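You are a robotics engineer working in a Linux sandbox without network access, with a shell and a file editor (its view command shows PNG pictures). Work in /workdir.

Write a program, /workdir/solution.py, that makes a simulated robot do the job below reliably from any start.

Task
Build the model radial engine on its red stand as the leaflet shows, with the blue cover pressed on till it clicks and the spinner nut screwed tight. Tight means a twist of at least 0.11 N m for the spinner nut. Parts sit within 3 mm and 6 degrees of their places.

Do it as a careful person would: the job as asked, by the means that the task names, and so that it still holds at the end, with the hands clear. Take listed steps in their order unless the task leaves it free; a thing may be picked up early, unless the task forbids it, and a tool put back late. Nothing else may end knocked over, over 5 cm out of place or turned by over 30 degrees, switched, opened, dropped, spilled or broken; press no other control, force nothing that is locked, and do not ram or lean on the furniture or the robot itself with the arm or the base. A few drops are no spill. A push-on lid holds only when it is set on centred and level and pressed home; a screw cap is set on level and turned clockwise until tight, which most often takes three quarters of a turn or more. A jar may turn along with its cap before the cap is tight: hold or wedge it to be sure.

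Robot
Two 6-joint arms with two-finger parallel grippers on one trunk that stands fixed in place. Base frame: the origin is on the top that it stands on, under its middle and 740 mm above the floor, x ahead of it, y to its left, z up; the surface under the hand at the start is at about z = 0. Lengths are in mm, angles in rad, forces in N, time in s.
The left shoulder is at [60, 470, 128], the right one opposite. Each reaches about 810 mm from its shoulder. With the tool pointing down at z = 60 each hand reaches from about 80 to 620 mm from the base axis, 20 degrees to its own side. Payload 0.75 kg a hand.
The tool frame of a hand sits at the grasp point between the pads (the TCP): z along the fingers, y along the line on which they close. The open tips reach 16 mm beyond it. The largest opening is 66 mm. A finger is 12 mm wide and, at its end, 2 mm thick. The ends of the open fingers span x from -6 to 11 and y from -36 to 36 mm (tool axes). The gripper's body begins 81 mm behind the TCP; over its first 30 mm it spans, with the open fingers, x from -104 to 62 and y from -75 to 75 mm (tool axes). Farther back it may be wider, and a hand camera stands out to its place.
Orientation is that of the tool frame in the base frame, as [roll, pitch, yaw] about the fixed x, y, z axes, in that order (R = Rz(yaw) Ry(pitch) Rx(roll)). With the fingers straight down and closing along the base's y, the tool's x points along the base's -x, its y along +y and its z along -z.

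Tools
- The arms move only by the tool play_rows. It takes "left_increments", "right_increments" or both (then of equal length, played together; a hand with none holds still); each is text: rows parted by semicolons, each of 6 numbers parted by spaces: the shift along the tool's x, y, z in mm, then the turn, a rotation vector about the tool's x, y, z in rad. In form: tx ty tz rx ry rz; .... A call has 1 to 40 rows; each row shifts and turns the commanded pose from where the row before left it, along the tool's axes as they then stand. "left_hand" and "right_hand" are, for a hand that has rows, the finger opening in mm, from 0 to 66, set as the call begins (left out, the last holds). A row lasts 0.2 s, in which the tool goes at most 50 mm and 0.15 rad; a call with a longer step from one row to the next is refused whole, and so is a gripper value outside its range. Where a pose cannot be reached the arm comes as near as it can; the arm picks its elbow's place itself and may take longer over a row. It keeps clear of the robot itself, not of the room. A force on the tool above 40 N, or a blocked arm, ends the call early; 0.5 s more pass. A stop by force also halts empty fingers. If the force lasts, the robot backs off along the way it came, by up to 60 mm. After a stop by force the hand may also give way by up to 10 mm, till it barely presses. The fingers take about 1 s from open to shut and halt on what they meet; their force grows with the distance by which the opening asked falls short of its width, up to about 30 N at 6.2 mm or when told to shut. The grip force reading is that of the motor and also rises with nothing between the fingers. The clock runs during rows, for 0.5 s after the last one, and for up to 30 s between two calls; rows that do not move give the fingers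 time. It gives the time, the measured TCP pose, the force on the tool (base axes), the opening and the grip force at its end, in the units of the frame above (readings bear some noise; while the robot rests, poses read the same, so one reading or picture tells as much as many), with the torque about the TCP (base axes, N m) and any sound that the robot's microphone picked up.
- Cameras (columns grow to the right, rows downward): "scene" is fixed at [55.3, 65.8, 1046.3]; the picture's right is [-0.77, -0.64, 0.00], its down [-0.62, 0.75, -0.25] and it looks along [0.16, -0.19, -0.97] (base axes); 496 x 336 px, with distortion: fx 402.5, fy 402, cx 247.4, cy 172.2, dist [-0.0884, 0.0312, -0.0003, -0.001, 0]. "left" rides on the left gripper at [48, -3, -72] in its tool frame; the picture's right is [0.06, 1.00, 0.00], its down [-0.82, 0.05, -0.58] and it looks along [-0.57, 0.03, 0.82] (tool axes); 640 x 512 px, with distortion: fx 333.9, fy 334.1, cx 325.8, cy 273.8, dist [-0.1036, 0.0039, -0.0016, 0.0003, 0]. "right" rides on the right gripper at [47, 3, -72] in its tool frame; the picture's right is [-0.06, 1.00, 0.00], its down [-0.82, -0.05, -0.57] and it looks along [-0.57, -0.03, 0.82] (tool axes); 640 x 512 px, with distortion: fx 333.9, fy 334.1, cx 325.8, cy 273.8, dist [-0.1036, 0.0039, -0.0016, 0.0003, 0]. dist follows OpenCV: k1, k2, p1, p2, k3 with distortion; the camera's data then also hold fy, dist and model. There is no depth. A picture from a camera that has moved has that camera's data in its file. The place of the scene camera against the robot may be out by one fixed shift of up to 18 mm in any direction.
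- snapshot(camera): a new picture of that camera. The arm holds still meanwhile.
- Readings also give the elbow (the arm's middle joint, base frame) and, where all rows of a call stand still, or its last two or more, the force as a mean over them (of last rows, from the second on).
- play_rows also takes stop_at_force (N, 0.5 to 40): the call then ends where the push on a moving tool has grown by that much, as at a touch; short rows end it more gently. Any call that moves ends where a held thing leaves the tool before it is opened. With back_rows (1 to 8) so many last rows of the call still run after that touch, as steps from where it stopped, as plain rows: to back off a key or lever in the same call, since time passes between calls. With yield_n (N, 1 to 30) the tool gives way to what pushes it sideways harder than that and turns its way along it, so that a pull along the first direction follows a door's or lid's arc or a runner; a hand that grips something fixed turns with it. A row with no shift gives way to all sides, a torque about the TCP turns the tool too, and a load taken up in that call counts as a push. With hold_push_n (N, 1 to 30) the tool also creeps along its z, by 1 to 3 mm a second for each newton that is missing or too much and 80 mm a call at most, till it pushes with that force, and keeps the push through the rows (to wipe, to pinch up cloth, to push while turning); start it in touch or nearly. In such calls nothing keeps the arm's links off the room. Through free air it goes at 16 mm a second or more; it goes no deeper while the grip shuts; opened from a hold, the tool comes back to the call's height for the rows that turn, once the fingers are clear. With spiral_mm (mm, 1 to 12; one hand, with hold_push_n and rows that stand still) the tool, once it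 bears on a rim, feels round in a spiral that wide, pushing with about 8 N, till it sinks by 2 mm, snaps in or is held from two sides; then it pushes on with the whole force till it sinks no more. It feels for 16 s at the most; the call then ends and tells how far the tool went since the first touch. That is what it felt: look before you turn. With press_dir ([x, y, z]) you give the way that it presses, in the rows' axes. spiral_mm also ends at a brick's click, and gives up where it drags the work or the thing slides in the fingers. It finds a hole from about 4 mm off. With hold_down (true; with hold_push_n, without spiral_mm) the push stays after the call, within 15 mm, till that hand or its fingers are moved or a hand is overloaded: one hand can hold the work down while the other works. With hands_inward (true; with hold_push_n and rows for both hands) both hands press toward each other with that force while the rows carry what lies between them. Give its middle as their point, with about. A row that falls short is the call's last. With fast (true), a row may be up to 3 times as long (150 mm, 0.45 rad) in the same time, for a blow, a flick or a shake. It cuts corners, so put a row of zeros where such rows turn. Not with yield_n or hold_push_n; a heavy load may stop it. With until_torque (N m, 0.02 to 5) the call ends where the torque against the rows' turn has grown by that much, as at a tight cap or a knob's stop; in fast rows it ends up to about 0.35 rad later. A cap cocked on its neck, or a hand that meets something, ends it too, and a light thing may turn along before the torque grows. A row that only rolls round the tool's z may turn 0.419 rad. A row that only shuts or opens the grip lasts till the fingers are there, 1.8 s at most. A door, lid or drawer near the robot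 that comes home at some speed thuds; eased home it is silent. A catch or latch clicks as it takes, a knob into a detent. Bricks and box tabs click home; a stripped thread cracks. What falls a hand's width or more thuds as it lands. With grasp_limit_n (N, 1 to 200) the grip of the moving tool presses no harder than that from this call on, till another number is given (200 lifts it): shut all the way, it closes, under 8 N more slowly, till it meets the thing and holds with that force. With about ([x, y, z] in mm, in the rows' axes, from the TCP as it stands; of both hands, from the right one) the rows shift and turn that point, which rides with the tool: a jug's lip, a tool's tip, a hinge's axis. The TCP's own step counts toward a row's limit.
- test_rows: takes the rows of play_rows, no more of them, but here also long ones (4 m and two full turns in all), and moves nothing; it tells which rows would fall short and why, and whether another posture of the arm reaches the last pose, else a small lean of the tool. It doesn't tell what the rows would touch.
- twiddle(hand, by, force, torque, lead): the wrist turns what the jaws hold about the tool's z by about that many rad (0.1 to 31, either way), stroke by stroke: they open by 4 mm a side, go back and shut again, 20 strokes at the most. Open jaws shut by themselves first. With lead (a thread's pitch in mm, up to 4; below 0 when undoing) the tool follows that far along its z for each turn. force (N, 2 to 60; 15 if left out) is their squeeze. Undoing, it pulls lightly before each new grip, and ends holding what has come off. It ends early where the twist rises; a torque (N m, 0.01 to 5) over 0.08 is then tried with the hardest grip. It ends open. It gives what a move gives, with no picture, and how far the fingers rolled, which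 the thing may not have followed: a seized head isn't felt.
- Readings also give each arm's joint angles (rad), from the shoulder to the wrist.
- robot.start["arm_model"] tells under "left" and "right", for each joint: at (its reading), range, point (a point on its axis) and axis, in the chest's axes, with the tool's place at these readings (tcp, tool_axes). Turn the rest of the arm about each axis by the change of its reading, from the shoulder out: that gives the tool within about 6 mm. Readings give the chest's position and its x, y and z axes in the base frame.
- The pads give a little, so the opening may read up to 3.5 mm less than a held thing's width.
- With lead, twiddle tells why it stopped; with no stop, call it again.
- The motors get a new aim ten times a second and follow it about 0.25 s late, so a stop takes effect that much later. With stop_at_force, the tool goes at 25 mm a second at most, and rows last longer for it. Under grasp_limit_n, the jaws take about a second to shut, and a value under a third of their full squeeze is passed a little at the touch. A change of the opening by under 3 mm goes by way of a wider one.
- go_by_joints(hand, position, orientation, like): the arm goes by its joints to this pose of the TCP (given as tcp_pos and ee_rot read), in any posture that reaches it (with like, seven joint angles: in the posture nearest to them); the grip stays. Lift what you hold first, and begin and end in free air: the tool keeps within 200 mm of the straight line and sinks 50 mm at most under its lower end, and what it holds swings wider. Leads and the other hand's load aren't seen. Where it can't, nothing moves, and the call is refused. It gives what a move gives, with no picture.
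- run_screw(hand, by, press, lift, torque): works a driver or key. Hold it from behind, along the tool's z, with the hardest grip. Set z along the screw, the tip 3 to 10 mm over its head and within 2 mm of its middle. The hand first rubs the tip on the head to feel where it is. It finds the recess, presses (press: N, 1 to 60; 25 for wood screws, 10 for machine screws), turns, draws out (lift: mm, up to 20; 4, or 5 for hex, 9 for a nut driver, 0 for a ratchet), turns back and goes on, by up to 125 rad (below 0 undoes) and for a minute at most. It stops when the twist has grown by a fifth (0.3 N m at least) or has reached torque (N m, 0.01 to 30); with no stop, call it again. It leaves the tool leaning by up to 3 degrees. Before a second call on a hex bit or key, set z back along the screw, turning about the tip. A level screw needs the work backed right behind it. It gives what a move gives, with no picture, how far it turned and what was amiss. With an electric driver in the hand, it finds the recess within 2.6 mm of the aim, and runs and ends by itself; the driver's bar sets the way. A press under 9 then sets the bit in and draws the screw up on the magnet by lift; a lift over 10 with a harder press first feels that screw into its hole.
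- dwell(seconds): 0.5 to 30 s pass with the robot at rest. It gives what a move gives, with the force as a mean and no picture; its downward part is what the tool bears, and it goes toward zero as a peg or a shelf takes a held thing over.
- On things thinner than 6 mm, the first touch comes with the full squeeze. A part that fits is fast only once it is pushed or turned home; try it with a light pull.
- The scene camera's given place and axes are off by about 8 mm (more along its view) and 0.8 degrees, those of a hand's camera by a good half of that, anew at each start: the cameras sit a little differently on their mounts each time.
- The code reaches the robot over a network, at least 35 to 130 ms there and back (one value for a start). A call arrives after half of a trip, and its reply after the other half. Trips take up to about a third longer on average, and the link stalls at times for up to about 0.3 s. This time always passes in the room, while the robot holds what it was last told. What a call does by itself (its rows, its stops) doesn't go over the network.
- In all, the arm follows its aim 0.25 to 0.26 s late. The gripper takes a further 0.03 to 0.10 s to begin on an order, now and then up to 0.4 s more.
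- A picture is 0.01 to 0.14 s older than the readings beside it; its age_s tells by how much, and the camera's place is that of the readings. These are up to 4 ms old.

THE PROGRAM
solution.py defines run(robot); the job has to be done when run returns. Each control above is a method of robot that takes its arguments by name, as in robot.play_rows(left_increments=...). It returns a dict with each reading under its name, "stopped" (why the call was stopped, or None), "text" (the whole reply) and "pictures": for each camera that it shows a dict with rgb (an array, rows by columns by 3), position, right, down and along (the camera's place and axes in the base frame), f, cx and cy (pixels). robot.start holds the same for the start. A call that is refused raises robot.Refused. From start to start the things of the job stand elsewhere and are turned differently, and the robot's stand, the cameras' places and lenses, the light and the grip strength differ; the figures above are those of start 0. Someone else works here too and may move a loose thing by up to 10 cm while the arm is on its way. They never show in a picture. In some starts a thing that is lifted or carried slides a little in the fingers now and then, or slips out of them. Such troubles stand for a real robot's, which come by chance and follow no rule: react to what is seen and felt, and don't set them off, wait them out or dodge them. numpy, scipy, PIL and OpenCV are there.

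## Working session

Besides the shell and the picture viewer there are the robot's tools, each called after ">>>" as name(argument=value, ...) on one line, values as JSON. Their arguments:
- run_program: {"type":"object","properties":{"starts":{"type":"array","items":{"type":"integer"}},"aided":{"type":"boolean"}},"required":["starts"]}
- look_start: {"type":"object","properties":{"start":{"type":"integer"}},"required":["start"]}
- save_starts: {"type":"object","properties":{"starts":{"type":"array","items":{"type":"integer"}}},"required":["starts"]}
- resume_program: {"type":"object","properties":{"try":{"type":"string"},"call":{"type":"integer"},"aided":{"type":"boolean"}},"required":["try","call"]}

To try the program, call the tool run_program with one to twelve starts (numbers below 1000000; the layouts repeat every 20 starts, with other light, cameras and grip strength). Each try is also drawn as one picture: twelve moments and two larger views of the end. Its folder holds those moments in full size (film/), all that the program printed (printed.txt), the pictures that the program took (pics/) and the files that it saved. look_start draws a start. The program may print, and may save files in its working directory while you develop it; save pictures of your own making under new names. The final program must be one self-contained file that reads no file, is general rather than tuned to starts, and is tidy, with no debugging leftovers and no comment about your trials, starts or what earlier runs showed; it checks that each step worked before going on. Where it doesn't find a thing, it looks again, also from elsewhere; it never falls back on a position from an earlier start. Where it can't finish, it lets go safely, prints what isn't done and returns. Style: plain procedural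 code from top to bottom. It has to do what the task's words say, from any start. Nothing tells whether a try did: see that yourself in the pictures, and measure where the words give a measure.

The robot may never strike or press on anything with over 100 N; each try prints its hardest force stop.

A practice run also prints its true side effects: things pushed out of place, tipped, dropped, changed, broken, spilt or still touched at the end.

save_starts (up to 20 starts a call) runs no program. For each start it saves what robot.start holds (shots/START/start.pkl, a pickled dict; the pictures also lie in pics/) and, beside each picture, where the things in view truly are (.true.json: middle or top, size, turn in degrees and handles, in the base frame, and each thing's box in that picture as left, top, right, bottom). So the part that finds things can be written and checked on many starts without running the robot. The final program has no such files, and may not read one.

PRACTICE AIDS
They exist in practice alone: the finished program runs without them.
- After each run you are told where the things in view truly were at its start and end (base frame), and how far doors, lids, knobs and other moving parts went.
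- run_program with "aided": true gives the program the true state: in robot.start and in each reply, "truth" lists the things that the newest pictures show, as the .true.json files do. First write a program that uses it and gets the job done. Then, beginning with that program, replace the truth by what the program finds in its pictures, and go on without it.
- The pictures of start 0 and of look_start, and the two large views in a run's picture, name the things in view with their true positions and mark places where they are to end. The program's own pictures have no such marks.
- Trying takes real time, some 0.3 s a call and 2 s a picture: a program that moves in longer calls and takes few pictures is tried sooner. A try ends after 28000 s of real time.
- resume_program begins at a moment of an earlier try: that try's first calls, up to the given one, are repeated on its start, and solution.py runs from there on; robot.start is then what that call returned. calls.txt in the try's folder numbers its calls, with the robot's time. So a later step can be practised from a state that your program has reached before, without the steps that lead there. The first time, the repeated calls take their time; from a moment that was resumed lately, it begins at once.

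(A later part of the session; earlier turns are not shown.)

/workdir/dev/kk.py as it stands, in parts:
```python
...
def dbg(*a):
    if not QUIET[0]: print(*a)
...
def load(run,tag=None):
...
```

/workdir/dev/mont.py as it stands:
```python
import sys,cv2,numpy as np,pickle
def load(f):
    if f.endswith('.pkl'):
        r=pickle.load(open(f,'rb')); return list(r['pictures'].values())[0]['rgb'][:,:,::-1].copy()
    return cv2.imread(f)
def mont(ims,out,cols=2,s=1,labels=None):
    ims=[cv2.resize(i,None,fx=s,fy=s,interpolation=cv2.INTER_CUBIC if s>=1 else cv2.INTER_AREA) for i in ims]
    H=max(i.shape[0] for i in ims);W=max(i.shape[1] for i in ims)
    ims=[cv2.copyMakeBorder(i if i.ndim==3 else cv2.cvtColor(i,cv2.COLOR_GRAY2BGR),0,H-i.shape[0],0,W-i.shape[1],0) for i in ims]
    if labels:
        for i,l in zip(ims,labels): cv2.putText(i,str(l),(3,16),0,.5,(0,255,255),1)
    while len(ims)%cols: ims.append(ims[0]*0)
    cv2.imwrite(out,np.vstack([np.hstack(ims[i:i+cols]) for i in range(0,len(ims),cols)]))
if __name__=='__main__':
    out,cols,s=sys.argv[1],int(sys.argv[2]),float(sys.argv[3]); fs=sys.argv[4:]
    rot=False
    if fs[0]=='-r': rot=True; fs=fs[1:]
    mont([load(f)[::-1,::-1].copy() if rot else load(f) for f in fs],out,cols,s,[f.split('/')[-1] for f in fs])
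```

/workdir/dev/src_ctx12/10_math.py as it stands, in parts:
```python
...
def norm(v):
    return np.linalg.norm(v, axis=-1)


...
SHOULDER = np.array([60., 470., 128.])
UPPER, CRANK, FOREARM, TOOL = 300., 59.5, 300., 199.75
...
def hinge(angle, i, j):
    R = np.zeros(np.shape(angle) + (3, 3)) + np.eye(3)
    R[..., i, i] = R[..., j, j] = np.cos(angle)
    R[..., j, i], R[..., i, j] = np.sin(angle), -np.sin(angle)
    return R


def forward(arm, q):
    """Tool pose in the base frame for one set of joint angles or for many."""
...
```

```bash
cd /workdir; cat src/60_plan.py src/55_survey.py
```

```text
# ---------------------------------------------------------------- planning grips

TIP = shift(*-FINGERTIP)
HOVER, LIFT, LAST_STRETCH = 40., 34., 19.
ROOM_TO_TAKE, ROOM_TO_LEAVE = 12., 7.
DETOUR = 1.5


def grip(T, gap, cost, seating=False, aside=0.):
    """A tool pose in a part's frame, given by where the fingertips come; the part's width there; how much worse than
    the best the grip is; whether it can seat the part; and how far off the part's middle the open fingers stand."""
    return T @ shift(y=aside) @ TIP, gap, cost, seating, aside


def side_grips(gap, heights, yaws=(0,)):
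    return [grip(shift(z=height + 5 * abs(np.sin(lean))) @ upright(yaw, lean), gap,
                 ((lean - .1) / .7) ** 2 + 4 * yaw ** 2 + .15 * (height - heights[0]), abs(lean) < .75)
            for lean in np.arange(-50, 51, 10) * DEG for height in heights for yaw in yaws]


def toppled_grips(gap, height):
    return [grip(shift(z=height) @ upright(0, side * lean * DEG) @ shift(z=4), gap, 2)
            for lean in (62, 72, 82, 95, 110, 125, 150, 175) for side in (-1, 1)]


def blade_grips():
    """For a propeller whose hub is out of reach: near the end of a blade; or at its root, only to drag it off a wall."""
    return [grip(shift(x, 0, z) @ upright(yaw, lean * DEG), gap, cost + z / 5, aside=aside)
            for x, z, gap, cost, aside in [(105, 2, 20.2, 3, 0)] + [(20, z, 12.4, 2, side * 4.5) for z in (3, 5, 6.5) for side in (1, -1)]
            for yaw in (0, np.pi) for lean in (-15, 0, 15)]


def ring_grips():
    """Astride the tube, leaning out to clear the shaft; less deep where the ring lies on the ground."""
    return [grip(shift(0, -56.5, 5) @ turn(x=roll * DEG) @ upright(yaw, lean * DEG) @ shift(z=depth), 10, (lean / 15) ** 2 + 6 - depth, True)
            for roll, depth in ((10, 6), (20, 6), (30, 6), (10, 4), (8, 2.5)) for yaw in (0, np.pi) for lean in (-15, 0, 15)]


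def cylinder_grips():
    """Across the barrel, with the camera over the foot to seat it; and from end to end, to roll it over."""
    across = [grip(shift(-8, 0, 0) @ turn(x=roll * DEG) @ upright(yaw, lean * DEG) @ shift(z=5), 23,
                   (wrap(roll, 180) / 30) ** 2 + ((lean - 12) / 35) ** 2 + .3 * (yaw != 0), abs(roll) < 90 and abs(lean) < 40 and yaw == 0)
              for roll in (-20, -10, 0, 10, 20, 180) for yaw in (np.pi, 0) for lean in (-48, -32, -24, -16, -8, 0, 8, 16, 24, 32, 48)]
    return across + [grip(turn(x=roll * DEG) @ upright(yaw), 56.6, 1) for roll in range(0, 360, 10) for yaw in (np.pi / 2, -np.pi / 2)]


def teach_handling(kinds):
    """For each kind: its grips, the turns that leave it the same, its seat on the engine, the point that goes
    in first, and its gates: the heights over the seat at which it meets something narrow, and how true it must be there."""
    round_about = 24
    for kind, holds, count, seat, gates in (
            (kinds.exhaust, ring_grips(), round_about, shift(z=33), [(6, .6)]),
            (kinds.cylinder, cylinder_grips(), 1, shift(53.4, 0, 57.5), [(18.5, .33)]),
            (kinds.cover, side_grips(31.8, [9.5]), round_about, shift(z=67.1), [(67.9, .9), (39.4, .35)]),
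            (kinds.ignition, side_grips(44.8, [1.6]), round_about, shift(z=73.9), [(12.6, .45)]),
            (kinds.housing, side_grips(32.5, [1.5]) + toppled_grips(32.5, 3), round_about, shift(z=86.7), [(48.3, .9), (19.8, .35)]),
            (kinds.propeller, side_grips(25.5, [2.5, 5, 8], (-.25, 0, .25)) + blade_grips(), 2,
             shift(z=106.8) @ turn(z=np.pi / 2), [(28.2, .35)]),
            (kinds.spacer, side_grips(22.7, [1.4]) + toppled_grips(22.7, 4), round_about, shift(z=118.8), [(16.2, .4)]),
            (kinds.nut, side_grips(25.8, [1.5]) + toppled_grips(25.8, 5), round_about, shift(z=133.3), [(2, .35)])):
        kind.grips = Bag(**dict(zip(('poses', 'gaps', 'costs', 'seating', 'asides'), map(np.array, zip(*holds)))))
        kind.seat, kind.gates = seat, gates
        kind.turns = np.array([turn(z=2 * np.pi * k / count) for k in range(count)])
        kind.nose = (-26.5, 0, -9) if kind is kinds.cylinder else (0, 0, 0)


def seen_free(X):
    """Whether some picture showed bare ground behind each of these points."""
    free = np.zeros(X.shape[:-1], bool)
    for pic in S.views:
        eye = pic.camera[:3, 3]
        behind = X + (X - eye) * (X[..., 2:] - MAT / 2) / (eye[2] - X[..., 2:])
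        free |= colour_at(pic, X) == np.where(off_board(behind) < 0, list(COLOURS).index('mat'), list(COLOURS).index('table'))
    return free


def strain(arm, T, rise):
    """How awkward these tool poses are; infinite where the arm cannot reach them, or not from behind and above."""
    q = joints_for(arm, T)
    able = within_reach(arm, T, q) & (T[..., 2, 2] < -.45)
    for other in (T @ shift(z=-HOVER), shift(z=rise) @ T):
        able &= within_reach(arm, other, joints_for(arm, other))
    cost = (np.arccos(np.clip(-T[..., 2, 2], -1, 1)) / .9) ** 2 + 2 * np.maximum(.9 - q[..., 2], 0) + .15 * q[..., 3] ** 2
    return np.where(able, cost, np.inf)


def elbow_room(arm, T, gap, room, thing):
    """The hand's clearance at each of these poses: on the way there, open, shut on the thing, and lifting it."""
    opening = min(gap + room, OPEN)
    stages = (T @ shift(z=-HOVER / 2), opening), (T, opening), (T, gap), (shift(z=LIFT * .7) @ T, gap)
    return np.minimum.reduce([clearance(arm, U, width, but=[thing]) for U, width in stages])


def crowding(arm, T, gap, room, thing):
    """How cramped the hand is at each of these poses; infinite where it doesn't fit."""
    spare = elbow_room(arm, T, gap, room, thing)
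    return np.where(spare > -1.2, .25 * np.maximum(4.5 - spare, 0) + 6 * (spare < .6), np.inf)


def visits(arm, thing, poses, room, rise, usable=True):
    """The cost of having the hand at the thing, for each of its poses (rows) and grips (columns)."""
    holds = thing.kind.grips
    T = poses[:, None] @ holds.poses
    cost = np.where(usable, strain(arm, T, rise), np.inf)
    for gap in np.unique(holds.gaps):
        rows, columns = np.nonzero(np.isfinite(cost) & (holds.gaps == gap))
        for first in range(0, len(rows), 60):
            some = rows[first:first + 60], columns[first:first + 60]
            cost[some] += crowding(arm, T[some], gap, room, thing)
    return cost


def taking(arm, thing):
    """Like visits, for picking the thing up. Unseen spots and grips that have failed count against."""
    kind = thing.kind
    poses = thing.pose @ kind.turns
    cost = visits(arm, thing, poses, ROOM_TO_TAKE, lift_for(thing))
    rows, columns = np.nonzero(np.isfinite(cost))
    T = poses[rows] @ kind.grips.poses[columns]
    if len(T) and not on_stand(thing):
        tips = np.array([(x, y, 16.) for x in (-2, 3, 8) for y in (-1, 1)]) * (kind.grips.gaps[columns, None, None] * [0, .5, 0] + [1, 7, 1])
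        cost[rows, columns] += 1.2 * (1 - seen_free(apply(T, tips)).mean(1))
    for failed in thing.failed:
        cost[rows, columns] += 2 * np.exp(-(norm(T[:, :3, :3] - failed[:3, :3]).sum(1) / 1.2) ** 2)
    return cost


def lift_for(thing):
    """How far a thing must rise to come free of pegs, or of the engine if it is on it."""
    if not on_stand(thing):
        return LIFT
    return max(clear_height(thing.kind) + thing.kind.seat[2, 3] - thing.pose[2, 3], 10)


def clear_height(kind):
    """The height over its seat from which a part is let down."""
    return (kind.gates[0][0] if kind is S.kinds.cylinder else SHAFT_TOP - kind.seat[2, 3]) + 10


def laid(kind, lie):
    return shift(z=-apply(lie, kind.corners)[:, 2].min()) @ lie


def parking_places(thing, lie):
    """Places and headings on the mat at which the thing could be put down, to be taken again; those seen bare come first."""
    kind = thing.kind
    x, y = np.meshgrid(np.arange(-140, 80, 30.), np.arange(-210, 211, 30.))
    spots = np.c_[x.ravel(), y.ravel(), np.full(x.size, MAT)]
    around = spots[:, None] + np.vstack([circle(r, 2) for r in np.linspace(8, 62 if 50 < kind.radius < 70 else 40, 5)])
    free = ((off_things(around + [0, 0, 10], [thing]).min(1) > 10) & (off_rests(around).min(1) > 0)
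            & (norm(spots[:, :2] - S.engine.pose[:2, 3]) > STAND_RADIUS + 45))
    rank = norm(spots - [-60, 0, 0]) + 1000 * (seen_free(around).mean(1) < .97)
    places = np.array([shift(*spot) @ turn(z=yaw * DEG) for spot in spots[free][np.argsort(rank[free])]
                       for yaw in range(0, 360, 30)]).reshape(-1, 4, 4)
    X = apply(places @ laid(kind, lie), kind.skin[::len(kind.skin) // 100 + 1])
    room = np.minimum.reduce([off_things(X, [thing]), off_things(X + 36 * UP, [thing]), off_furniture(X, S.arms[0].stand), off_rests(X) + 8])
    return places[room.min(1) > 9][:144]


def ways_to_lie(thing):
    """How a thing may be let go, and how it then lies. A toppled round part rights itself from a slant."""
    kind, slant = thing.kind, min(tilt(thing.pose), 125 * DEG)
    if slant < 45 * DEG or len(kind.turns) < 3:
        return [(lie, lie) for lie in (kind.lies[::2] + kind.odd_lies[:int(slant > 120 * DEG)] if slant > 45 * DEG else kind.lies[:1])]
    return [pair for side in (1, -1) for pair in ((turn(y=side * 32 * DEG), np.eye(4)), (turn(y=side * slant),) * 2)]


def parking_table(thing):
    """Poses at which the thing may be let go and at which it then lies, and the cost of having a hand at them, by pose, arm and grip."""
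    kind, holds, poses, costs = thing.kind, thing.kind.grips, [], []
    hands = [apply(G, np.vstack([fingers(min(gap + ROOM_TO_TAKE, OPEN)), S.body])) for G, gap in zip(holds.poses, holds.gaps)]
    for lies in ways_to_lie(thing):
        lies = np.array([laid(kind, lie) for lie in lies])
        base = np.where([[apply(lie, X)[:, 2].min() > 1 for X in hands] for lie in lies], holds.costs, np.inf)
        for place in parking_places(thing, lies[1]):
            poses.append(place @ lies)
            costs.append([strain(arm, poses[-1][:, None] @ holds.poses, LIFT) + base for arm in S.arms])
    return np.array(poses), np.array(costs)


def move_of(thing, takes, which, goal, cost, parking):
    a, g = which
    holds = thing.kind.grips
    return Bag(arm=S.arms[a], thing=thing, turn=thing.kind.turns[np.argmin(takes[a, :, g])], grip=holds.poses[g], gap=holds.gaps[g],
               aside=holds.asides[g], goal=goal, cost=cost, parking=parking)


def best_of(cost):
    return np.unravel_index(np.argmin(cost), cost.shape)


def by_parking(thing, takes, seating):
    """The best move to a parking pose from which the thing gets to its seat in at most three more; None if there is none."""
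    holds, checked = thing.kind.grips, set()
    poses, at = parking_table(thing)
    for _ in range(400 * bool(len(poses))):
        via = np.full_like(at[:, :, 0], np.inf)
        for _ in range(3):
            onward = at[:, :, 1] + np.minimum(seating, via.min(0))
            via = at[:, :, 0] + onward.min((1, 2), keepdims=True) + DETOUR
        total = via + takes.min(1)
        p, *first = best_of(total)
        if not np.isfinite(total.min()):
            break
        unchecked = {(p, 0, *first), (p, 1, *best_of(onward[p]))} - checked
        if not unchecked:
            return move_of(thing, takes, first, poses[p, 0], total.min(), True)
        for p, when, a, g in unchecked:
            at[p, a, when, g] += crowding(S.arms[a], poses[p, when] @ holds.poses[g], holds.gaps[g], ROOM_TO_TAKE, thing)
        checked |= unchecked
    return None


def plan(things, seat):
    """The best next move to bring one of these like things to a seat: straight there, or to a parking pose first."""
    kind, moves = things[0].kind, []
    goals = seat @ kind.turns
    gives = np.array([visits(arm, things[0], S.engine.pose @ goals, ROOM_TO_LEAVE, clear_height(kind), kind.grips.seating) for arm in S.arms])
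    seating = gives.min(1) + kind.grips.costs
    takes = [np.array([taking(arm, thing) for arm in S.arms]) for thing in things]
    for thing, take in zip(things, takes):
        cost = take.min(1) + seating
        a, g = best_of(cost)
        moves.append(move_of(thing, take, (a, g), goals[np.argmin(gives[a, :, g])], cost[a, g], False))
    for thing, take in sorted(zip(things, takes), key=lambda pair: (pair[1] + kind.grips.costs).min()):
        best = min(move.cost for move in moves)
        if best > seating.min() + DETOUR * (1.5 + thing.parked) and not any(move.parking for move in moves):
            moves += filter(None, [by_parking(thing, take, seating)])
    return min(moves, key=lambda move: move.cost)


# ---------------------------------------------------------------- calibration

MODEL_GUESS = np.r_[np.zeros(6), .015, 350, 0, 0, np.zeros(8)]
MODEL_SPREAD = np.r_[.03, .015, .015, .06, .04, .04, .008, 150, 150, 1.5, 4, 4, 5, .005, .005, .005, .004, .007]


def set_model(arm, x):
    arm.model = x
    arm.zero, arm.flex, arm.stand = x[:6], x[6], x[7:10]
    arm.mount = nudged(arm.given_mount, x[10:16])
    arm.base = shift(*arm.shoulder - arm.stand) @ turn(*x[16:]) @ shift(*-arm.shoulder)


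def whitener(weight, least):
    return np.linalg.inv(np.linalg.cholesky(np.linalg.inv(weight) + np.diag(np.square(least))))


def fit_model(arm):
    """Joint zeros, flex, the stand's place and the camera's seat, from the measured camera poses."""
    q = np.array([s.q for s in arm.sightings])
    seen = np.array([s.camera for s in arm.sightings])
    whiten = np.array([whitener(s.weight, np.r_[np.where(s.sure, .4, 30), .4, .0015, .0015, .0015]) for s in arm.sightings])

    def misfit(x):
        set_model(arm, x)
        tips = arm.tips.whiten @ difference(arm.mount @ arm.tips.pose, np.eye(4)) if arm.tips else []
        return np.r_[(whiten @ difference(seen, tool_at(arm, q) @ arm.mount)[..., None]).ravel(), tips, (x - MODEL_GUESS) / MODEL_SPREAD]

    arm.drift = np.zeros(6)
    fit = least_squares(misfit, arm.model, x_scale=MODEL_SPREAD, loss='soft_l1', f_scale=2., max_nfev=40)
    misfit(fit.x)
    if arm.tips: dbg(arm.name, 'misfit', np.sqrt(np.mean(fit.fun[:6 * len(q) + 6].reshape(-1, 6) ** 2, axis=1)).round(1), 'zero', arm.zero / DEG, 'stand', arm.stand, 'mount', arm.model[10:13])  # DBG


def learn_from(arm, pic):
    """Measure a picture's camera pose from the mat, and fit the arm's model to it. False if the mat doesn't tell it."""
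    first = len(arm.sightings) < 3
    fit = camera_from_grid(pic, first)
    if fit is None or fit.share < .75:
        return False
    for reach in (200, 20) if first else (20,):
        squares, leads = squares_off(pic, fit.camera, reach)
        fit.camera = shift(*-squares) @ fit.camera
    if leads.min() < 10 * first:
        return False
    colour = np.median(pic.rgb[green(pic) * pic.free > 0], 0)
    arm.sightings.append(Bag(q=pic.q, camera=fit.camera, weight=fit.weight, sure=leads > 45, colour=colour))
    arm.green = np.median([s.colour for s in arm.sightings], 0)
    fit_model(arm)
    return True


def learn_fingertips(arm, pictures):
    """Pin the camera's seat down by the open fingers, which stand out in the mean of many pictures."""
    mean = Bag(rgb=sum(np.float32(pic.rgb) for pic in pictures) / len(pictures), K=arm.lens.K, dist=arm.lens.dist,
               camera=arm.mount, free=np.ones(arm.lens.size, np.uint8))
    develop(arm, mean)
    fit = fit_shape(Bag(kind=S.kinds.fingertips, held=False), np.eye(4), [mean], near(np.eye(4), 2, 1), (12, 7, 4, 2.5), among=[])
    dbg('tips', difference(fit.pose, np.eye(4)) / [1, 1, 1, DEG, DEG, DEG], round(fit.match, 2), fit.points)  # DBG
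    if fit.match > .3:
        arm.tips = Bag(pose=inv(arm.mount) @ fit.pose, whiten=whitener(fit.weight, [.1, .1, .1, .004, .02, .003]))
        fit_model(arm)


# ---------------------------------------------------------------- looking around

SIGHT = np.array([-np.sin(17 * DEG), 0, np.cos(17 * DEG)])
STANCES = np.array([upright(yaw * DEG, lean * DEG) @ turn(x=roll * DEG)
                    for yaw in range(0, 360, 20) for lean in (-20, -5, 10, 25) for roll in (-20, 0, 20)])


def viewpoints(arm, target, distance):
    """Joint angles at which the hand's camera sees target from that far, clear of the fingers."""
    T = STANCES.copy()
    T[:, :3, 3] = target - T[:, :3, :3] @ (arm.mount[:3, 3] + distance * SIGHT)
    q = joints_for(arm, T)
    return q[within_reach(arm, T, q)]


def novelty(q, earlier):
    return np.min([norm((q - e) * [1, 1, 1, 1, 1, .4]) for e in earlier] + [np.full(len(q), 1.2)], 0)


def go_to_best(arm, options, merit):
    """Travel to the best of many joint angles that is free. False if none is."""
    for q in options[np.argsort(-merit)][:60]:
        if clearance(arm, tool_at(arm, q), OPEN) > 10 and route(arm, q, OPEN):
            travel(arm, q, OPEN)
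            return True
    return False


def covered(arm, camera, places):
    """Which places a camera sees well, or each of many cameras."""
    to = camera[..., None, :3, 3] - places
    free = sample(past_fingers(arm, OPEN), project(arm.lens, places, camera)) > 0
    engine = norm(places[:, :2] + to[..., :2] * (45 / to[..., 2:])) < 50
    return free & ~engine & (norm(to) < 420) & (unit(to)[..., 2] > .68)


def survey(arm, places, pictures, take, distance=300):
    """Add pictures until nearly every place is in two of them."""
    for _ in range(9):
        seen = sum((covered(arm, pic.camera, places) for pic in pictures), np.zeros(len(places)))
        want = np.maximum(2 - seen, 0) ** 2
        if want.sum() <= .1 * len(places):
            break
        options = np.vstack([viewpoints(arm, target, distance) for target in RANDOM.choice(places, 8, p=want / want.sum())])
        gain = covered(arm, tool_at(arm, options) @ arm.mount, places) @ want
        merit = gain * (.3 + novelty(options, [pic.q for pic in pictures])) / (8 + norm(options - arm.q))
        if not gain.any() or not go_to_best(arm, options, merit):
            break
        pictures.append(take(arm))
    return pictures


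def work_area(arm):
    """Places on this arm's half of the table."""
    x, y = np.meshgrid(np.arange(70, 580, 25.), np.arange(-20, 430, 25.) * arm.side)
    X = np.c_[x.ravel(), y.ravel(), np.full(x.size, 15.)] - arm.stand
    return X[(off_furniture(X, arm.stand) > 10) & (norm(X[:, :2]) > STAND_RADIUS)]


def study(arm):
    pic = snapshot(arm)
    learn_from(arm, pic)
    return pic


def get_bearings(arm):
    """Calibrate an arm on the mat while it looks over its half of the table. Gives the pictures."""
    pictures, tried = [], []
    while len(pictures) < 3:
        options = viewpoints(arm, [0, 15 * arm.side, STAND_TOP], 310)
        merit = novelty(options, tried) - .15 * norm(options - arm.q) - .8 * tilt(tool_at(arm, options))
        if len(tried) == 9 or not go_to_best(arm, options, merit):
            raise Trouble('the %s camera does not find the red stand on its mat' % arm.name)
        tried.append(arm.q)
        pic = snapshot(arm)
        if learn_from(arm, pic):
            pictures.append(pic)
    learn_fingertips(arm, survey(arm, work_area(arm), pictures, study))
    for pic in pictures:
        place_by_model(arm, pic)
        place_by_grid(arm, pic)
        develop(arm, pic)
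    return pictures


def nearer_arm():
    return min(S.arms, key=lambda arm: norm((arm.shoulder - arm.stand - S.engine.pose[:3, 3])[:2]))


def take_turn(arm):
    """Get the other arm out of the way."""
    for other in S.arms:
        if other is not arm and norm(other.q - other.home) > .15:
            travel(other, other.home)


def take_stock():
    """Calibrate both arms and find the parts."""
    pictures = []
    for arm in S.arms:
        take_turn(arm)
        pictures += get_bearings(arm)
    places = np.vstack([work_area(arm) for arm in S.arms])
    for name in ('exhaust', 'propeller', 'cover', 'ignition', 'cylinder', 'nut', 'housing', 'spacer'):
        for thing in S.parts[name]:
            thing.pose = None
        find(S.parts[name], pictures, places)
    S.views = [Bag(camera=pic.camera, K=pic.K, dist=pic.dist, names=pic.names) for pic in pictures]


def search_table(thing, middle, reach):
    """Look for a part on the table and the board, within reach of a place."""
    for arm in sorted(S.arms, key=lambda arm: norm(arm.shoulder - arm.stand - middle)):
        places = work_area(arm)
        places = places[norm((places - middle)[:, :2]) < reach]
        if thing.pose is None and len(places):
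            take_turn(arm)
            pictures = survey(arm, places, [], look, 260)
            for pic in pictures:
                blank_engine(pic)
            if pictures:
                find([thing], pictures, places, odd=True)


def search_engine(thing):
    """Look for a part on the engine, from several sides."""
    arm, pictures = nearer_arm(), []
    take_turn(arm)
    options = viewpoints(arm, S.engine.pose[:3, 3] + 65 * UP, 170 + .7 * thing.kind.radius)
    sides = unit((tool_at(arm, options) @ arm.mount)[:, :3, 3] - 65 * UP)
    merit = sides[:, 2] - .02 * norm(options - arm.q)
    while len(pictures) < 3 and go_to_best(arm, options, merit):
        pictures.append(look(arm))
        check_engine(pictures[-1])
        merit = merit - np.exp(-(norm(sides - unit(pictures[-1].camera[:3, 3] - 65 * UP)) / .5) ** 2)
    if pictures:
        find_on_engine(thing, pictures)


def search(thing):
    """Look for a part: around where it was last, on the engine if that is near there, and then all over the table."""
    if thing.last is not None:
        search_table(thing, thing.last, 130)
        if thing.pose is None and norm(thing.last[:2]) < STAND_RADIUS + thing.kind.radius + 40:
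            search_engine(thing)
    search_table(thing, np.zeros(3) if thing.last is None else thing.last, np.inf)
    if thing.pose is None:
        raise Trouble('the %s is nowhere to be seen' % thing.kind.name)


def lose(thing):
    thing.last, thing.pose, thing.held, thing.failed = thing.pose[:3, 3], None, False, []
```

```bash
cd /workdir; ls runs | tail -25; ls runs/035_213 runs/035_213/st | head -40; grep -n "robot's body\|TROUBLE\|MOVE\|CLEARING\|REFUSED" runs/035_213/dbg.txt | cut -c1-220 | tail -40; cat src/dbg.py
```

```text
032_start178
032_start179
033_start163
034_start200
034_start201
034_start202
034_start203
034_start204
034_start205
034_start206
034_start207
034_start208
034_start209
034_start210
034_start211
035_start212
035_start213
035_start214
035_start215
035_start216
035_start217
035_start218
035_start219
035_start220
035_start221


import pickle as _pk, time as _tm, os as _os
np.set_printoptions(precision=2, suppress=True, linewidth=200)
_D = Bag(pics=[], t0=_tm.process_time(), truth=None, sim=0, n=0, calls=0, log=[], aims=[], C=None)
def dbg(*a):
    print('[%d %4.0f]' % (_D.calls, _D.sim), *a, file=open('dbg.txt', 'a'))
def told(T, ref=None):
    d = difference(T, np.eye(4) if ref is None else ref)
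    if ref is None and tilt(T) < 1: d[3:] = np.r_[rotvec(T @ turn(z=-heading(T)))[:2], heading(T)]
    return '(%.1f %.1f %.1f | %.1f %.1f %.1f)' % (*d[:3], *d[3:] / DEG)
def keep(arm, pic):
    _D.n += 1
    flush_pics(1)
    png = cv2.imencode('.jpg', pic.rgb[:, :, ::-1], [cv2.IMWRITE_JPEG_QUALITY, 97, cv2.IMWRITE_JPEG_SAMPLING_FACTOR, cv2.IMWRITE_JPEG_SAMPLING_FACTOR_444])[1]
    _D.pics.append((dict(n=_D.n, call=_D.calls, arm=arm.name, truth=_D.truth, stand=arm.stand.copy(), given=arm.given_mount, model=arm.model.copy(), tag=getattr(S, 'tag', ''),
                         png=png, before=world_state(), green=getattr(arm, 'green', None)), pic))
def world_state():
    return [{k: v for k, v in vars(t).items() if k != 'kind'} for t in S.things]
def flush_pics(more=0):
    if not more: _pk.dump((_D.log, _D.aims + [[a.aim for a in S.arms]]), open('log.pkl', 'wb'))
    _os.makedirs('k', exist_ok=True)
    while _D.pics:
        d, pic = _D.pics.pop(0)
        d.update({k: v for k, v in vars(pic).items() if not (isinstance(v, np.ndarray) and v.size > 5000)})
        d['after'] = world_state()
        _pk.dump(d, open('k/%04d.pkl' % d['call'], 'wb'))
def save_state(tag):
    _os.makedirs('st', exist_ok=True)
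    if not _os.path.exists('st/views.pkl'):
        _pk.dump([Bag(**{**vars(v), 'names': cv2.imencode('.png', v.names)[1]}) for v in S.views], open('st/views.pkl', 'wb'))
    _pk.dump(([{k: v for k, v in vars(a).items() if k != 'load'} for a in S.arms], world_state(), S.cover_fast, _D.C, tag), open('st/%04d.pkl' % _D.calls, 'wb'))
    dbg('STATE', tag, 'cpu %.0f' % (_tm.process_time() - _D.t0))
def load_state(robot, folder, n):
    S.robot, S.settles = robot, []
    make_world()
    arms, things, S.cover_fast, _D.C, tag = _pk.load(open('%s/st/%04d.pkl' % (folder, n), 'rb'))
    S.arms = [Bag(load=None, **a) for a in arms]
    for t, d in zip(S.things, things):
        vars(t).update(d)
        if t.pose is not None: t.pose = pose(Rotation.from_matrix(t.pose[:3, :3]).as_matrix(), t.pose[:3, 3])
    S.views = _pk.load(open(folder + '/st/views.pkl', 'rb'))
    for v in S.views: v.names = cv2.imdecode(v.names, 0)
    _D.calls = n
    return tag
_call = call
def call(control, **args):
    flush_pics(1)
    _D.aims.append([getattr(a, 'aim', np.zeros(6)).copy() for a in S.arms])
    r = _call(control, **args)
    _D.calls += 1; _D.sim = r.get('time_s', _D.sim); _D.truth = r.get('truth', _D.truth)
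    for t in _D.truth or []:
        if t['name'] == 'engine project board' and _D.C is None: _D.C = np.r_[t['centre'][:2], 0] + [38, 0, 0]
    for arm in S.arms:
        if arm.name + '_force' in r: _D.log.append((_D.calls, _D.sim, arm.name, control, getattr(S, 'tag', ''), arm.q.copy(), np.array(r[arm.name + '_force'] + r[arm.name + '_ft_torque']), arm.width, arm.squeeze))
    _D.last = r
    odd = {k: v for k, v in r.items() if not k.startswith(('left_', 'right_', 'chest', 'left joints', 'right joints')) and k not in ('stopped', 'text', 'time_s', 'truth', 'pictures', 'taken')}
    if odd or r['stopped']: dbg('   reply', control, r['stopped'], odd)
    return r
def truth_near(kind, T):
    if not _D.truth or _D.C is None: return ''
    c = apply(T, kind.middle)
    same = [(np.array(t['centre']) - _D.C, t['yaw'], t['tilt']) for t in _D.truth if t['name'] == kind.name]
    if not same: return 'T:unseen'
    p, yaw, tl = min(same, key=lambda s: norm(s[0] - c))
    eng = [t for t in _D.truth if t['name'] == 'crankcase']
    return 'T:%+.0f %+.0f %+.0f z%d y%d t%d' % (*(p - c), p[2], yaw, tl) + (' E%d %d %d' % (*(np.array(eng[0]['centre']) - _D.C)[:2], eng[0]['yaw'] + 90) if eng else '')
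_run = run
def run(robot):
    try: _run(robot)
    finally:
        dbg('END', 'cpu %.0f' % (_tm.process_time() - _D.t0)); flush_pics()
def resume_from(folder, n, then=None):
    global set_up, take_stock
    def set_up(robot):
        dbg('RESUMED', load_state(robot, '/workdir/runs/' + folder, n))
        if then: then()
    def take_stock(): passls: cannot access 'runs/035_213': No such file or directory
ls: cannot access 'runs/035_213/st': No such file or directory
grep: runs/035_213/dbg.txt: No such file or directory
```

```bash
cd /workdir; cat dev/kk.py | head -80; cat /tmp/pl.py; cat /tmp/sum.py; cat py; grep -n "BODY" -A8 src/15_shapes.py | head -50
```

```text
"""tools for the pictures kept by debug builds"""
import sys,glob,pickle,os
sys.path.insert(0,'/workdir/dev')
_src=''.join(open(f).read() for f in sorted(glob.glob('/workdir/src/[0-9]*.py')))
exec(compile(_src,'src','exec'))
from mont import mont
np.set_printoptions(precision=2, suppress=True, linewidth=190)
QUIET=[False]
def dbg(*a):
    if not QUIET[0]: print(*a)
def keep(*a): pass
def truth_near(*a): return ''
def told(T, ref=None):
    d = difference(T, np.eye(4) if ref is None else ref)
    if ref is None and tilt(T) < 1: d[3:] = np.r_[rotvec(T @ turn(z=-heading(T)))[:2], heading(T)]
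    return '(%.1f %.1f %.1f | %.1f %.1f %.1f)' % (*d[:3], *d[3:] / DEG)
def K(run,call=None):
    f=run if call is None else glob.glob('/workdir/runs/%s*/k/%04d.pkl'%(run,call))[0]
    d=pickle.load(open(f,'rb')); p=Bag(**d); p.rgb=cv2.imdecode(d['png'],1)[:,:,::-1].copy(); return p
def calls(run): return [int(os.path.basename(f)[:4]) for f in sorted(glob.glob('/workdir/runs/%s*/k/*.pkl'%run))]
def bgr(p,gamma=.75): return (255*(np.clip(p.rgb,0,255)/255)**gamma).astype('u1')[:,:,::-1].copy()
def zoom(p,X,half,s,lines=(),gamma=.75,flip=True,pts=(),uv=None):
    u,v=project(p,np.array(X,float)) if uv is None else uv; u0,v0=int(u-half),int(v-half)
    M=np.array([[s,0,-u0*s+(s-1)/2],[0,s,-v0*s+(s-1)/2]],float)
    im=cv2.warpAffine(bgr(p,gamma),M,(int(2*half*s),int(2*half*s)),flags=cv2.INTER_CUBIC)
    return over(p,im,M,lines,pts,flip)
def over(p,im,M,lines,pts,flip):
    for L in lines:
        col=(0,255,255)
        if isinstance(L,tuple): L,col=L
        uv=project(p,np.array(L,float))@M[:,:2].T+M[:,2]
        cv2.polylines(im,[np.int32(np.clip(uv,-1e5,1e5)*16)],False,col,1,cv2.LINE_AA,4)
    for L in pts:
        col=(0,0,255)
        if isinstance(L,tuple): L,col=L
        L=np.array(L,float)
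        for uv in (project(p,L) if L.shape[1]==3 else L)@M[:,:2].T+M[:,2]:
            cv2.circle(im,tuple(np.int32(np.clip(uv,-1e5,1e5)*16).tolist()),8,col,-1,cv2.LINE_AA,4)
    return im[::-1,::-1].copy() if flip else im
def full(p,lines=(),pts=(),gamma=.75,flip=True): return over(p,bgr(p,gamma),np.eye(3)[:2],lines,pts,flip)
def circ(c,r,z,n=64):
    a=np.linspace(0,2*np.pi,n+1); return np.c_[c[0]+r*np.cos(a),c[1]+r*np.sin(a),np.full(n+1,z)]
def plane(p,O,U,V,ur,vr,s,gamma=.7,step=5):
    us=np.arange(ur[0],ur[1],1/s); vs=np.arange(vr[1],vr[0],-1/s)
    X=np.array(O,float)+us[None,:,None]*np.array(U,float)+vs[:,None,None]*np.array(V,float)
    uv=project(p,X).astype('f4')
    im=cv2.remap(bgr(p,gamma),uv[...,0],uv[...,1],cv2.INTER_CUBIC)
    if step:
      for u in range(int(np.ceil(ur[0]/step))*step,int(ur[1])+1,step):
        for v in range(int(np.ceil(vr[0]/step))*step,int(vr[1])+1,step):
            cv2.circle(im,(int(round((u-ur[0])*s)),int(round((vr[1]-v)*s))),1,(0,0,255),-1)
        cv2.putText(im,str(u),(int((u-ur[0])*s)-8,im.shape[0]-3),0,.35,(0,255,255),1)
      for v in range(int(np.ceil(vr[0]/step))*step,int(vr[1])+1,step): cv2.putText(im,str(v),(1,int((vr[1]-v)*s)+4),0,.35,(0,255,255),1)
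    return im
if __name__=='__main__' and sys.argv[0].endswith('kk.py'):
    run=sys.argv[1]; cs=[int(c) for c in sys.argv[4:]] or calls(run)
    mont([full(K(run,c)) for c in cs],'/workdir/v/a.png',int(sys.argv[2]),float(sys.argv[3]),cs)
def old_pics():
    out={}
    for k,p in pickle.load(open('/workdir/dev/pics4.pkl','rb')).items():
        out[k]=Bag(rgb=np.float32(p['rgb']),K=p['K'],dist=p['D'],camera=pose(p['R'],p['c']),truth=p.get('truth'))
    return out
RUNS=sorted(os.path.basename(d) for d in glob.glob('/workdir/runs/01[01]_start*'))
def init():
    make_world()
def centre_of(run):
    n=int(run.split('start')[1])%20
    l=[l for l in open('/workdir/truth_all.txt') if 'crankcase' in l][n]
    return np.array([float(v) for v in l.split('[')[1].split(',')[:2]]+[0])
def kind_named(n): return ([k for k in vars(S.kinds).values() if k.name==n] or [None])[0]
def truth_of(p,C):
    out=[]
    for t in p.truth:
        k=kind_named(t['name'])
        if k is None or k is S.kinds.crankcase: continue
        mid=(k.corners.min(0)+k.corners.max(0))/2
        out.append(Bag(kind=k,centre=np.array(t['centre'])-C,yaw=t['yaw']*DEG,tilt=t['tilt']*DEG,mid=mid,pose=shift(*(np.array(t['centre'])-C))@turn(z=t['yaw']*DEG)@shift(*-mid)))
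    return out
def load(run,tag=None):
    out=[]
exec(open('/workdir/dev/kk.py').read())
import time
exec(open('/workdir/src/dbg.py').read().split("_call = call")[0].split("def load_state")[1].join(["_D=Bag();_pk=pickle\ndef load_state",""]))
def show(m): return '%s %s -> %s %.1f grip %s aside %.1f'%(m.arm.name,told(m.thing.pose),'park '+told(m.goal) if m.parking else 'seat',m.cost,told(m.grip@turn(y=np.pi)),m.aside)
def go(name,T=None):
    th=S.parts[name][0]; th.parked=0
    if T is not None: th.pose=T
    for i in range(5):
        t0=time.time(); m=plan([th],th.kind.seat); print('  ',show(m),'t%.1f'%(time.time()-t0))
        if not m.parking: break
        th.pose=levelled(th.kind,rested(th.kind,m.goal))[0]; th.parked+=1
if __name__=='__main__':
  load_state(None,'/workdir/runs/025_start119',392); go('propeller')
  load_state(None,'/workdir/runs/025_start119',45); go('exhaust')
  load_state(None,'/workdir/runs/025_start117',45); go('exhaust')
  n=max(int(f[-8:-4]) for f in glob.glob('/workdir/runs/025_start110/st/0*')); load_state(None,'/workdir/runs/025_start110',n)
  for yaw in range(0,360,60):
    print(yaw); go('nut',rested(S.kinds.nut,shift(20,-200,30)@turn(z=yaw*DEG)@turn(y=120*DEG)))
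import sys,glob,re
for d in sorted(glob.glob('/workdir/runs/%s_*'%sys.argv[1])):
    L=open(d+'/dbg.txt').read().splitlines()
    out=[]
    for l in L:
        m=re.match(r'\[(\d+) +\d+\] *(.*)',l)
        if not m: out.append(l[:150]); continue
        t=m[2]
        if t.startswith(('TROUBLE','GIVEN','STUCK','REFUSED','CLEARING','WIDE')) or (t.startswith('reply') and "{'heard': 'snap'}" not in t):
            t=t.replace('TROUBLE the ','!').replace('finned ','').replace('reply play_rows ','R:')
            out.append('%s:%s'%(m[1],t[:75] if not t.startswith('WIDE') else 'WIDE'))
    tw=[float(re.search(r'twist (-?[\d.]+)',l)[1]) for l in L if '  twist' in l][-5:]
    print(d.split('start')[1],L[-1][:24],'slid',sum('SLID' in l for l in L),'parks',sum('MOVE' in l and ' park ' in l for l in L),'tw',tw and sorted(tw)[2],'|',' | '.join(out))
#!/bin/bash
cd /workdir/dev; PYTHONPATH=/workdir/dev:$PYTHONPATH OMP_NUM_THREADS=1 OPENBLAS_NUM_THREADS=1 exec python3 "$@"
174:BODY = np.array([((-45, 30), (-75, 75), (-111, -81)), ((30, 64), (-22, 22), (-110, -76)),
175-                 ((-120, -45), (-32, 32), (-145, -92)), ((-45, 45), (-40, 40), (-240, -111))], float)
176-
177-
178-def make_hand():
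179-    """Points on a finger, and on the gripper's body and the wrist, in tool axes."""
180-    tip, root = hull(FINGER[:2].reshape(-1, 3), ''), hull(FINGER[1:].reshape(-1, 3), '')
181-    finger = [skin_and_edges(piece, density)[which][:, 0]
182-              for piece, which, density in ((tip, 0, .1), (tip, 1, .3), (root, 0, .012), (root, 1, .02))]
183:    return np.vstack(finger), np.vstack([points[:, 0] for spans in BODY for points in skin_and_edges(box(*spans, ''), .004)])
```

```bash
cd /workdir; d=runs/035_start213; ls $d $d/st | head -40; grep -n "robot's body\|TROUBLE\|MOVE\|CLEARING\|REFUSED" $d/dbg.txt | cut -c1-220 | tail -30; grep -h "robot's body" runs/*/dbg.txt | cut -c1-330 | sed 's/^\[[0-9 ]*\]//' | sort | uniq -c | sort -rn | head -20
```

```text
runs/035_start213:
calls.txt
dbg.txt
film
film.png
k
log.pkl
pics
printed.txt
solution.py
st

runs/035_start213/st:
0045.pkl
0074.pkl
0105.pkl
0134.pkl
0163.pkl
0191.pkl
0220.pkl
0250.pkl
views.pkl
176:[250  471] MOVE left finned cylinder (-135.4 295.5 17.8 | -12.0 -10.5 128.8) seat 0.8 grip (-3.4 -1.8 10.3 | 9.9 8.1 1.4)
183:[264  505] TROUBLE the finned cylinder slipped out of the fingers 
185:[273  516] MOVE right finned cylinder (-93.4 87.9 23.0 | -156.6 -81.7 -12.1) park (-140.0 150.0 23.2 | -69.3 69.3 -69.3) 9.8 grip (0.0 -10.7 -12.3 | 110.4 -110.4 29.6)
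192:[297  563] MOVE left finned cylinder (-140.6 149.8 23.2 | -70.3 67.6 -67.6) park (-110.0 90.0 23.0 | 0.0 0.0 -60.0) 4.8 grip (0.0 -12.7 10.3 | 40.0 -0.0 -90.0)
193:[297  563] TROUBLE no free way for the right hand 
194:[298  567]    reply play_rows None {'right hand out of reach, approached as far as the arm can': "row 4 (row 4: the arm would meet the robot's body; short by 6.0 mm and 0.0 rad)", 'the right forearm leant on somethin
195:[298  567] MOVE left finned cylinder (-140.6 149.8 23.2 | -70.3 67.6 -67.6) park (-140.0 120.0 23.0 | 0.0 0.0 -30.0) 4.8 grip (0.0 -10.3 12.7 | 50.0 -0.0 90.0)
197:[299  569] TROUBLE no free way for the right hand 
198:[300  571]    reply play_rows None {'right hand out of reach, approached as far as the arm can': "row 4 (row 4: the arm would meet the robot's body; short by 5.0 mm and 0.0 rad)", 'the right forearm leant on somethin
199:[300  571] MOVE left finned cylinder (-140.6 149.8 23.2 | -70.3 67.6 -67.6) park (-110.0 90.0 23.0 | 0.0 0.0 -60.0) 6.8 grip (0.0 -12.7 10.3 | 40.0 -0.0 -90.0)
201:[301  573] TROUBLE no free way for the right hand 
202:[302  576]    reply play_rows None {'right hand out of reach, approached as far as the arm can': "row 4 (row 4: the arm would meet the robot's body; short by 6.0 mm and 0.0 rad)", 'the right forearm leant on somethin
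203:[302  576] MOVE left finned cylinder (-140.6 149.8 23.2 | -70.3 67.6 -67.6) park (-140.0 120.0 23.0 | 0.0 0.0 -30.0) 6.8 grip (0.0 -10.3 12.7 | 50.0 -0.0 90.0)
205:[303  578] TROUBLE no free way for the right hand 
206:[304  580]    reply play_rows None {'right hand out of reach, approached as far as the arm can': "row 4 (row 4: the arm would meet the robot's body; short by 6.0 mm and 0.0 rad)", 'the right forearm leant on somethin
207:[304  580] MOVE left finned cylinder (-140.6 149.8 23.2 | -70.3 67.6 -67.6) park (-140.0 210.0 23.2 | -0.0 -127.3 127.3) 8.6 grip (0.0 -15.2 -5.8 | 76.6 76.6 -64.3)
209:[305  582] TROUBLE no free way for the right hand 
210:[306  584]    reply play_rows None {'right hand out of reach, approached as far as the arm can': "row 4 (row 4: the arm would meet the robot's body; short by 6.0 mm and 0.0 rad)", 'the right forearm leant on somethin
211:[306  584] MOVE left finned cylinder (-140.6 149.8 23.2 | -70.3 67.6 -67.6) park (-110.0 90.0 23.0 | 0.0 0.0 -60.0) 8.7 grip (0.0 -12.3 10.7 | 46.7 -46.7 80.9)
213:[307  586] TROUBLE no free way for the right hand 
214:[308  588]    reply play_rows None {'right hand out of reach, approached as far as the arm can': "row 4 (row 4: the arm would meet the robot's body; short by 6.0 mm and 0.0 rad)", 'the right forearm leant on somethin
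215:[308  588] MOVE left finned cylinder (-140.6 149.8 23.2 | -70.3 67.6 -67.6) park (-110.0 90.0 23.0 | 0.0 0.0 -60.0) 9.0 grip (0.0 -12.7 10.3 | 40.0 -0.0 -90.0)
217:[309  590] TROUBLE no free way for the right hand 
218:[310  592]    reply play_rows None {'right hand out of reach, approached as far as the arm can': "row 4 (row 4: the arm would meet the robot's body; short by 6.0 mm and 0.0 rad)", 'the right forearm leant on somethin
222:[312  594] TROUBLE no free way for the right hand 
223:[313  596]    reply play_rows None {'right hand out of reach, approached as far as the arm can': "row 4 (row 4: the arm would meet the robot's body; short by 6.0 mm and 0.017 rad)", 'the right forearm leant on someth
226:[315  598] TROUBLE no free way for the right hand 
227:[316  600]    reply play_rows None {'right hand out of reach, approached as far as the arm can': "row 3 (row 3: the arm would meet the robot's body; short by 6.0 mm and 0.017 rad)", 'the right forearm leant on someth
230:[318  602] TROUBLE no free way for the right hand 
231:[319  604]    reply play_rows None {'right hand out of reach, approached as far as the arm can': "row 2 (row 2: the arm would meet the robot's body; short by 4.0 mm and 0.017 rad)", 'the right forearm leant on someth
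      4     reply play_rows None {'right hand out of reach, approached as far as the arm can': "row 4 (row 4: the arm would meet the robot's body; short by 6.0 mm and 0.0 rad)", 'the right forearm leant on something, up to 8 N': ''}
      2     reply play_rows None {'right hand out of reach, approached as far as the arm can': "row 4 (row 4: the arm would meet the robot's body; short by 6.0 mm and 0.0 rad)", 'the right forearm leant on something, up to 7 N': ''}
      2     reply play_rows None {'left hand out of reach, approached as far as the arm can': "row 2 (row 2: the arm would meet the robot's body; short by 4.0 mm and 0.0 rad)"}
      2     reply play_rows None {'left hand out of reach, approached as far as the arm can': "row 2 (row 2: the arm would meet the robot's body; short by 3.0 mm and 0.0 rad)"}
      1  CUT None [('left hand out of reach, approached as far as the arm can', "row 7 (row 7: the arm would meet the robot's body; short by 3.0 mm and 0.017 rad)")]
      1  CUT None [('left hand out of reach, approached as far as the arm can', "row 6 (row 6: the arm would meet the robot's body; short by 6.0 mm and 0.07 rad)")]
      1  CUT None [('left hand out of reach, approached as far as the arm can', "row 1 (row 1: the arm would meet the robot's body; short by 6.0 mm and 0.07 rad)")]
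      1  CUT None [('left hand out of reach, approached as far as the arm can', "row 1 (row 1: the arm would meet the robot's body; short by 5.0 mm and 0.052 rad)")]
      1     reply play_rows None {'right hand out of reach, approached as far as the arm can': "row 4 (row 4: the arm would meet the robot's body; short by 6.0 mm and 0.017 rad)", 'the right forearm leant on something, up to 7 N': ''}
      1     reply play_rows None {'right hand out of reach, approached as far as the arm can': "row 4 (row 4: the arm would meet the robot's body; short by 5.0 mm and 0.0 rad)", 'the right forearm leant on something, up to 7 N': ''}
      1     reply play_rows None {'right hand out of reach, approached as far as the arm can': "row 3 (row 3: the arm would meet the robot's body; short by 6.0 mm and 0.017 rad)", 'the right forearm leant on something, up to 6 N': ''}
      1     reply play_rows None {'right hand out of reach, approached as far as the arm can': "row 2 (row 2: the arm would meet the robot's body; short by 4.0 mm and 0.017 rad)", 'the right forearm leant on something, up to 5 N': ''}
      1     reply play_rows None {'left hand out of reach, approached as far as the arm can': "row 7 (row 7: the arm would meet the robot's body; short by 6.0 mm and 0.0 rad)"}
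      1     reply play_rows None {'left hand out of reach, approached as far as the arm can': "row 7 (row 7: the arm would meet the robot's body; short by 3.0 mm and 0.017 rad)"}
      1     reply play_rows None {'left hand out of reach, approached as far as the arm can': "row 6 (row 6: the arm would meet the robot's body; short by 6.0 mm and 0.07 rad)"}
      1     reply play_rows None {'left hand out of reach, approached as far as the arm can': "row 5 (row 5: the arm would meet the robot's body; short by 4.0 mm and 0.0 rad)"}
      1     reply play_rows None {'left hand out of reach, approached as far as the arm can': "row 3 (row 3: the arm would meet the robot's body; short by 4.0 mm and 0.0 rad)"}
      1     reply play_rows None {'left hand out of reach, approached as far as the arm can': "row 3 (row 3: the arm would meet the robot's body; short by 3.0 mm and 0.0 rad)"}
      1     reply play_rows None {'left hand out of reach, approached as far as the arm can': "row 29 (row 29: the arm would meet the robot's body; short by 8.0 mm and 0.052 rad)"}
      1     reply play_rows None {'left hand out of reach, approached as far as the arm can': "row 29 (row 29: the arm would meet the robot's body; short by 6.0 mm and 0.052 rad)"}
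```

```bash
cd /workdir; cat > /tmp/g.py <<'E'
exec(open('/workdir/dev/kk.py').read())
import re
arms={n:Bag(name=n,side=s,shoulder=SHOULDER*[1,s,1]) for n,s in (('left',1),('right',-1))}
def links(arm,q):
    R=hinge(q[0],0,1)@hinge(q[1],2,0); e=arm.shoulder+R@[CRANK,0,UPPER]; R=R@hinge(q[2],2,0); w=e+R[:,2]*FOREARM
    return e,w,forward(arm,q)
for f in sorted(glob.glob('/workdir/runs/0[23]*/dbg.txt')):
    d=os.path.dirname(f)
    ev=[(int(re.match(r'\[(\d+)',l)[1]),'left' if 'left hand out' in l else 'right',l) for l in open(f) if "robot's body" in l and re.match(r'\[(\d+)',l)]
    if not ev or not os.path.exists(d+'/log.pkl'): continue
    log,aims=pickle.load(open(d+'/log.pkl','rb'))
    for n,name,l in ev[:4]:
        r=[x for x in log if x[0]==n and x[2]==name]
        if not r: continue
        q=r[0][5]; e,w,T=links(arms[name],q)
        s=np.linspace(0,1,50)[:,None]; fa=e+(w-e)*s; k=np.argmin(norm(fa[:,:2])); h=w+(T[:3,3]-w)*s
        print(os.path.basename(d),n,name,'q',q,'elbow',e.round(),'wrist',w.round(),'tcp',T[:3,3].round(),'forearm-pole %.0f at %.2f'%(norm(fa[k,:2]),s[k,0]),'hand-pole %.0f'%norm(h[:,:2]).min())
E
./py /tmp/g.py
```

```text
024_start105 248 left q [-0.04 -0.18  2.71 -0.91  0.94 -0.89] elbow [ 65. 470. 434.] wrist [237. 464. 188.] tcp [219. 337.  35.] forearm-pole 474 at 0.00 hand-pole 402
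024_start105 249 left q [-0.04 -0.18  2.71 -0.91  0.94 -0.89] elbow [ 65. 470. 434.] wrist [237. 464. 188.] tcp [219. 337.  35.] forearm-pole 474 at 0.00 hand-pole 402
024_start105 255 left q [ 0.19 -0.11  2.71 -0.93  1.14  2.46] elbow [ 85. 475. 433.] wrist [239. 505. 177.] tcp [218. 353.  49.] forearm-pole 482 at 0.00 hand-pole 415
024_start105 256 left q [ 0.17 -0.1   2.71 -0.95  1.12  2.47] elbow [ 89. 475. 432.] wrist [240. 501. 174.] tcp [219. 350.  46.] forearm-pole 483 at 0.00 hand-pole 413
025_start112 327 left q [-1.62  0.98  0.88  0.96  1.8  -2.09] elbow [ 47. 188. 246.] wrist [ 33. -99. 161.] tcp [195. -31.  66.] forearm-pole 38 at 0.65 hand-pole 104
029_start129 252 left q [-0.83 -0.35  2.66  0.14  0.9   1.02] elbow [ 28. 505. 430.] wrist [177. 340. 229.] tcp [186. 363.  31.] forearm-pole 384 at 1.00 hand-pole 384
031_start158 274 left q [-0.3  -0.23  2.67 -0.64  0.94 -0.87] elbow [ 49. 473. 434.] wrist [236. 416. 206.] tcp [187. 330.  32.] forearm-pole 467 at 0.47 hand-pole 380
031_start158 275 left q [-0.3  -0.23  2.67 -0.64  0.94 -0.87] elbow [ 49. 473. 434.] wrist [236. 416. 206.] tcp [187. 331.  32.] forearm-pole 467 at 0.47 hand-pole 380
032_start178 243 left q [-0.21 -0.19  2.65 -0.67  1.01 -0.76] elbow [ 62. 470. 434.] wrist [246. 430. 200.] tcp [189. 334.  35.] forearm-pole 472 at 0.20 hand-pole 384
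032_start178 244 left q [-0.21 -0.19  2.65 -0.67  1.01 -0.76] elbow [ 62. 470. 434.] wrist [246. 430. 200.] tcp [188. 334.  35.] forearm-pole 472 at 0.20 hand-pole 384
035_start213 298 right q [ 1.62  0.82  1.13 -0.98  1.33  1.82] elbow [  47. -210.  288.] wrist [ 33.  68. 176.] tcp [194.  80.  58.] forearm-pole 37 at 0.76 hand-pole 76
035_start213 300 right q [ 1.63  0.81  1.13 -0.97  1.36  1.81] elbow [  46. -212.  292.] wrist [ 30.  68. 185.] tcp [191.  76.  67.] forearm-pole 34 at 0.76 hand-pole 74
035_start213 302 right q [ 1.63  0.8   1.11 -0.96  1.39  1.8 ] elbow [  45. -214.  294.] wrist [ 28.  68. 193.] tcp [189.  73.  75.] forearm-pole 32 at 0.76 hand-pole 74
035_start213 304 right q [ 1.64  0.79  1.09 -0.94  1.43  1.78] elbow [  43. -215.  296.] wrist [ 25.  70. 204.] tcp [186.  71.  85.] forearm-pole 29 at 0.76 hand-pole 75
035_start218 280 left q [-0.26 -0.23  2.67 -0.66  0.96 -0.83] elbow [ 50. 473. 434.] wrist [237. 422. 204.] tcp [188. 332.  34.] forearm-pole 469 at 0.39 hand-pole 381
035_start218 281 left q [-0.26 -0.23  2.67 -0.66  0.96 -0.83] elbow [ 50. 473. 434.] wrist [237. 422. 204.] tcp [187. 332.  33.] forearm-pole 469 at 0.39 hand-pole 381
035_start218 288 left q [-0.29 -0.22  2.66 -0.64  0.95 -0.86] elbow [ 53. 472. 434.] wrist [238. 417. 204.] tcp [186. 331.  32.] forearm-pole 468 at 0.43 hand-pole 379
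035_start218 289 left q [-0.29 -0.22  2.66 -0.64  0.95 -0.86] elbow [ 53. 472. 434.] wrist [238. 417. 204.] tcp [185. 331.  31.] forearm-pole 468 at 0.43 hand-pole 379
```

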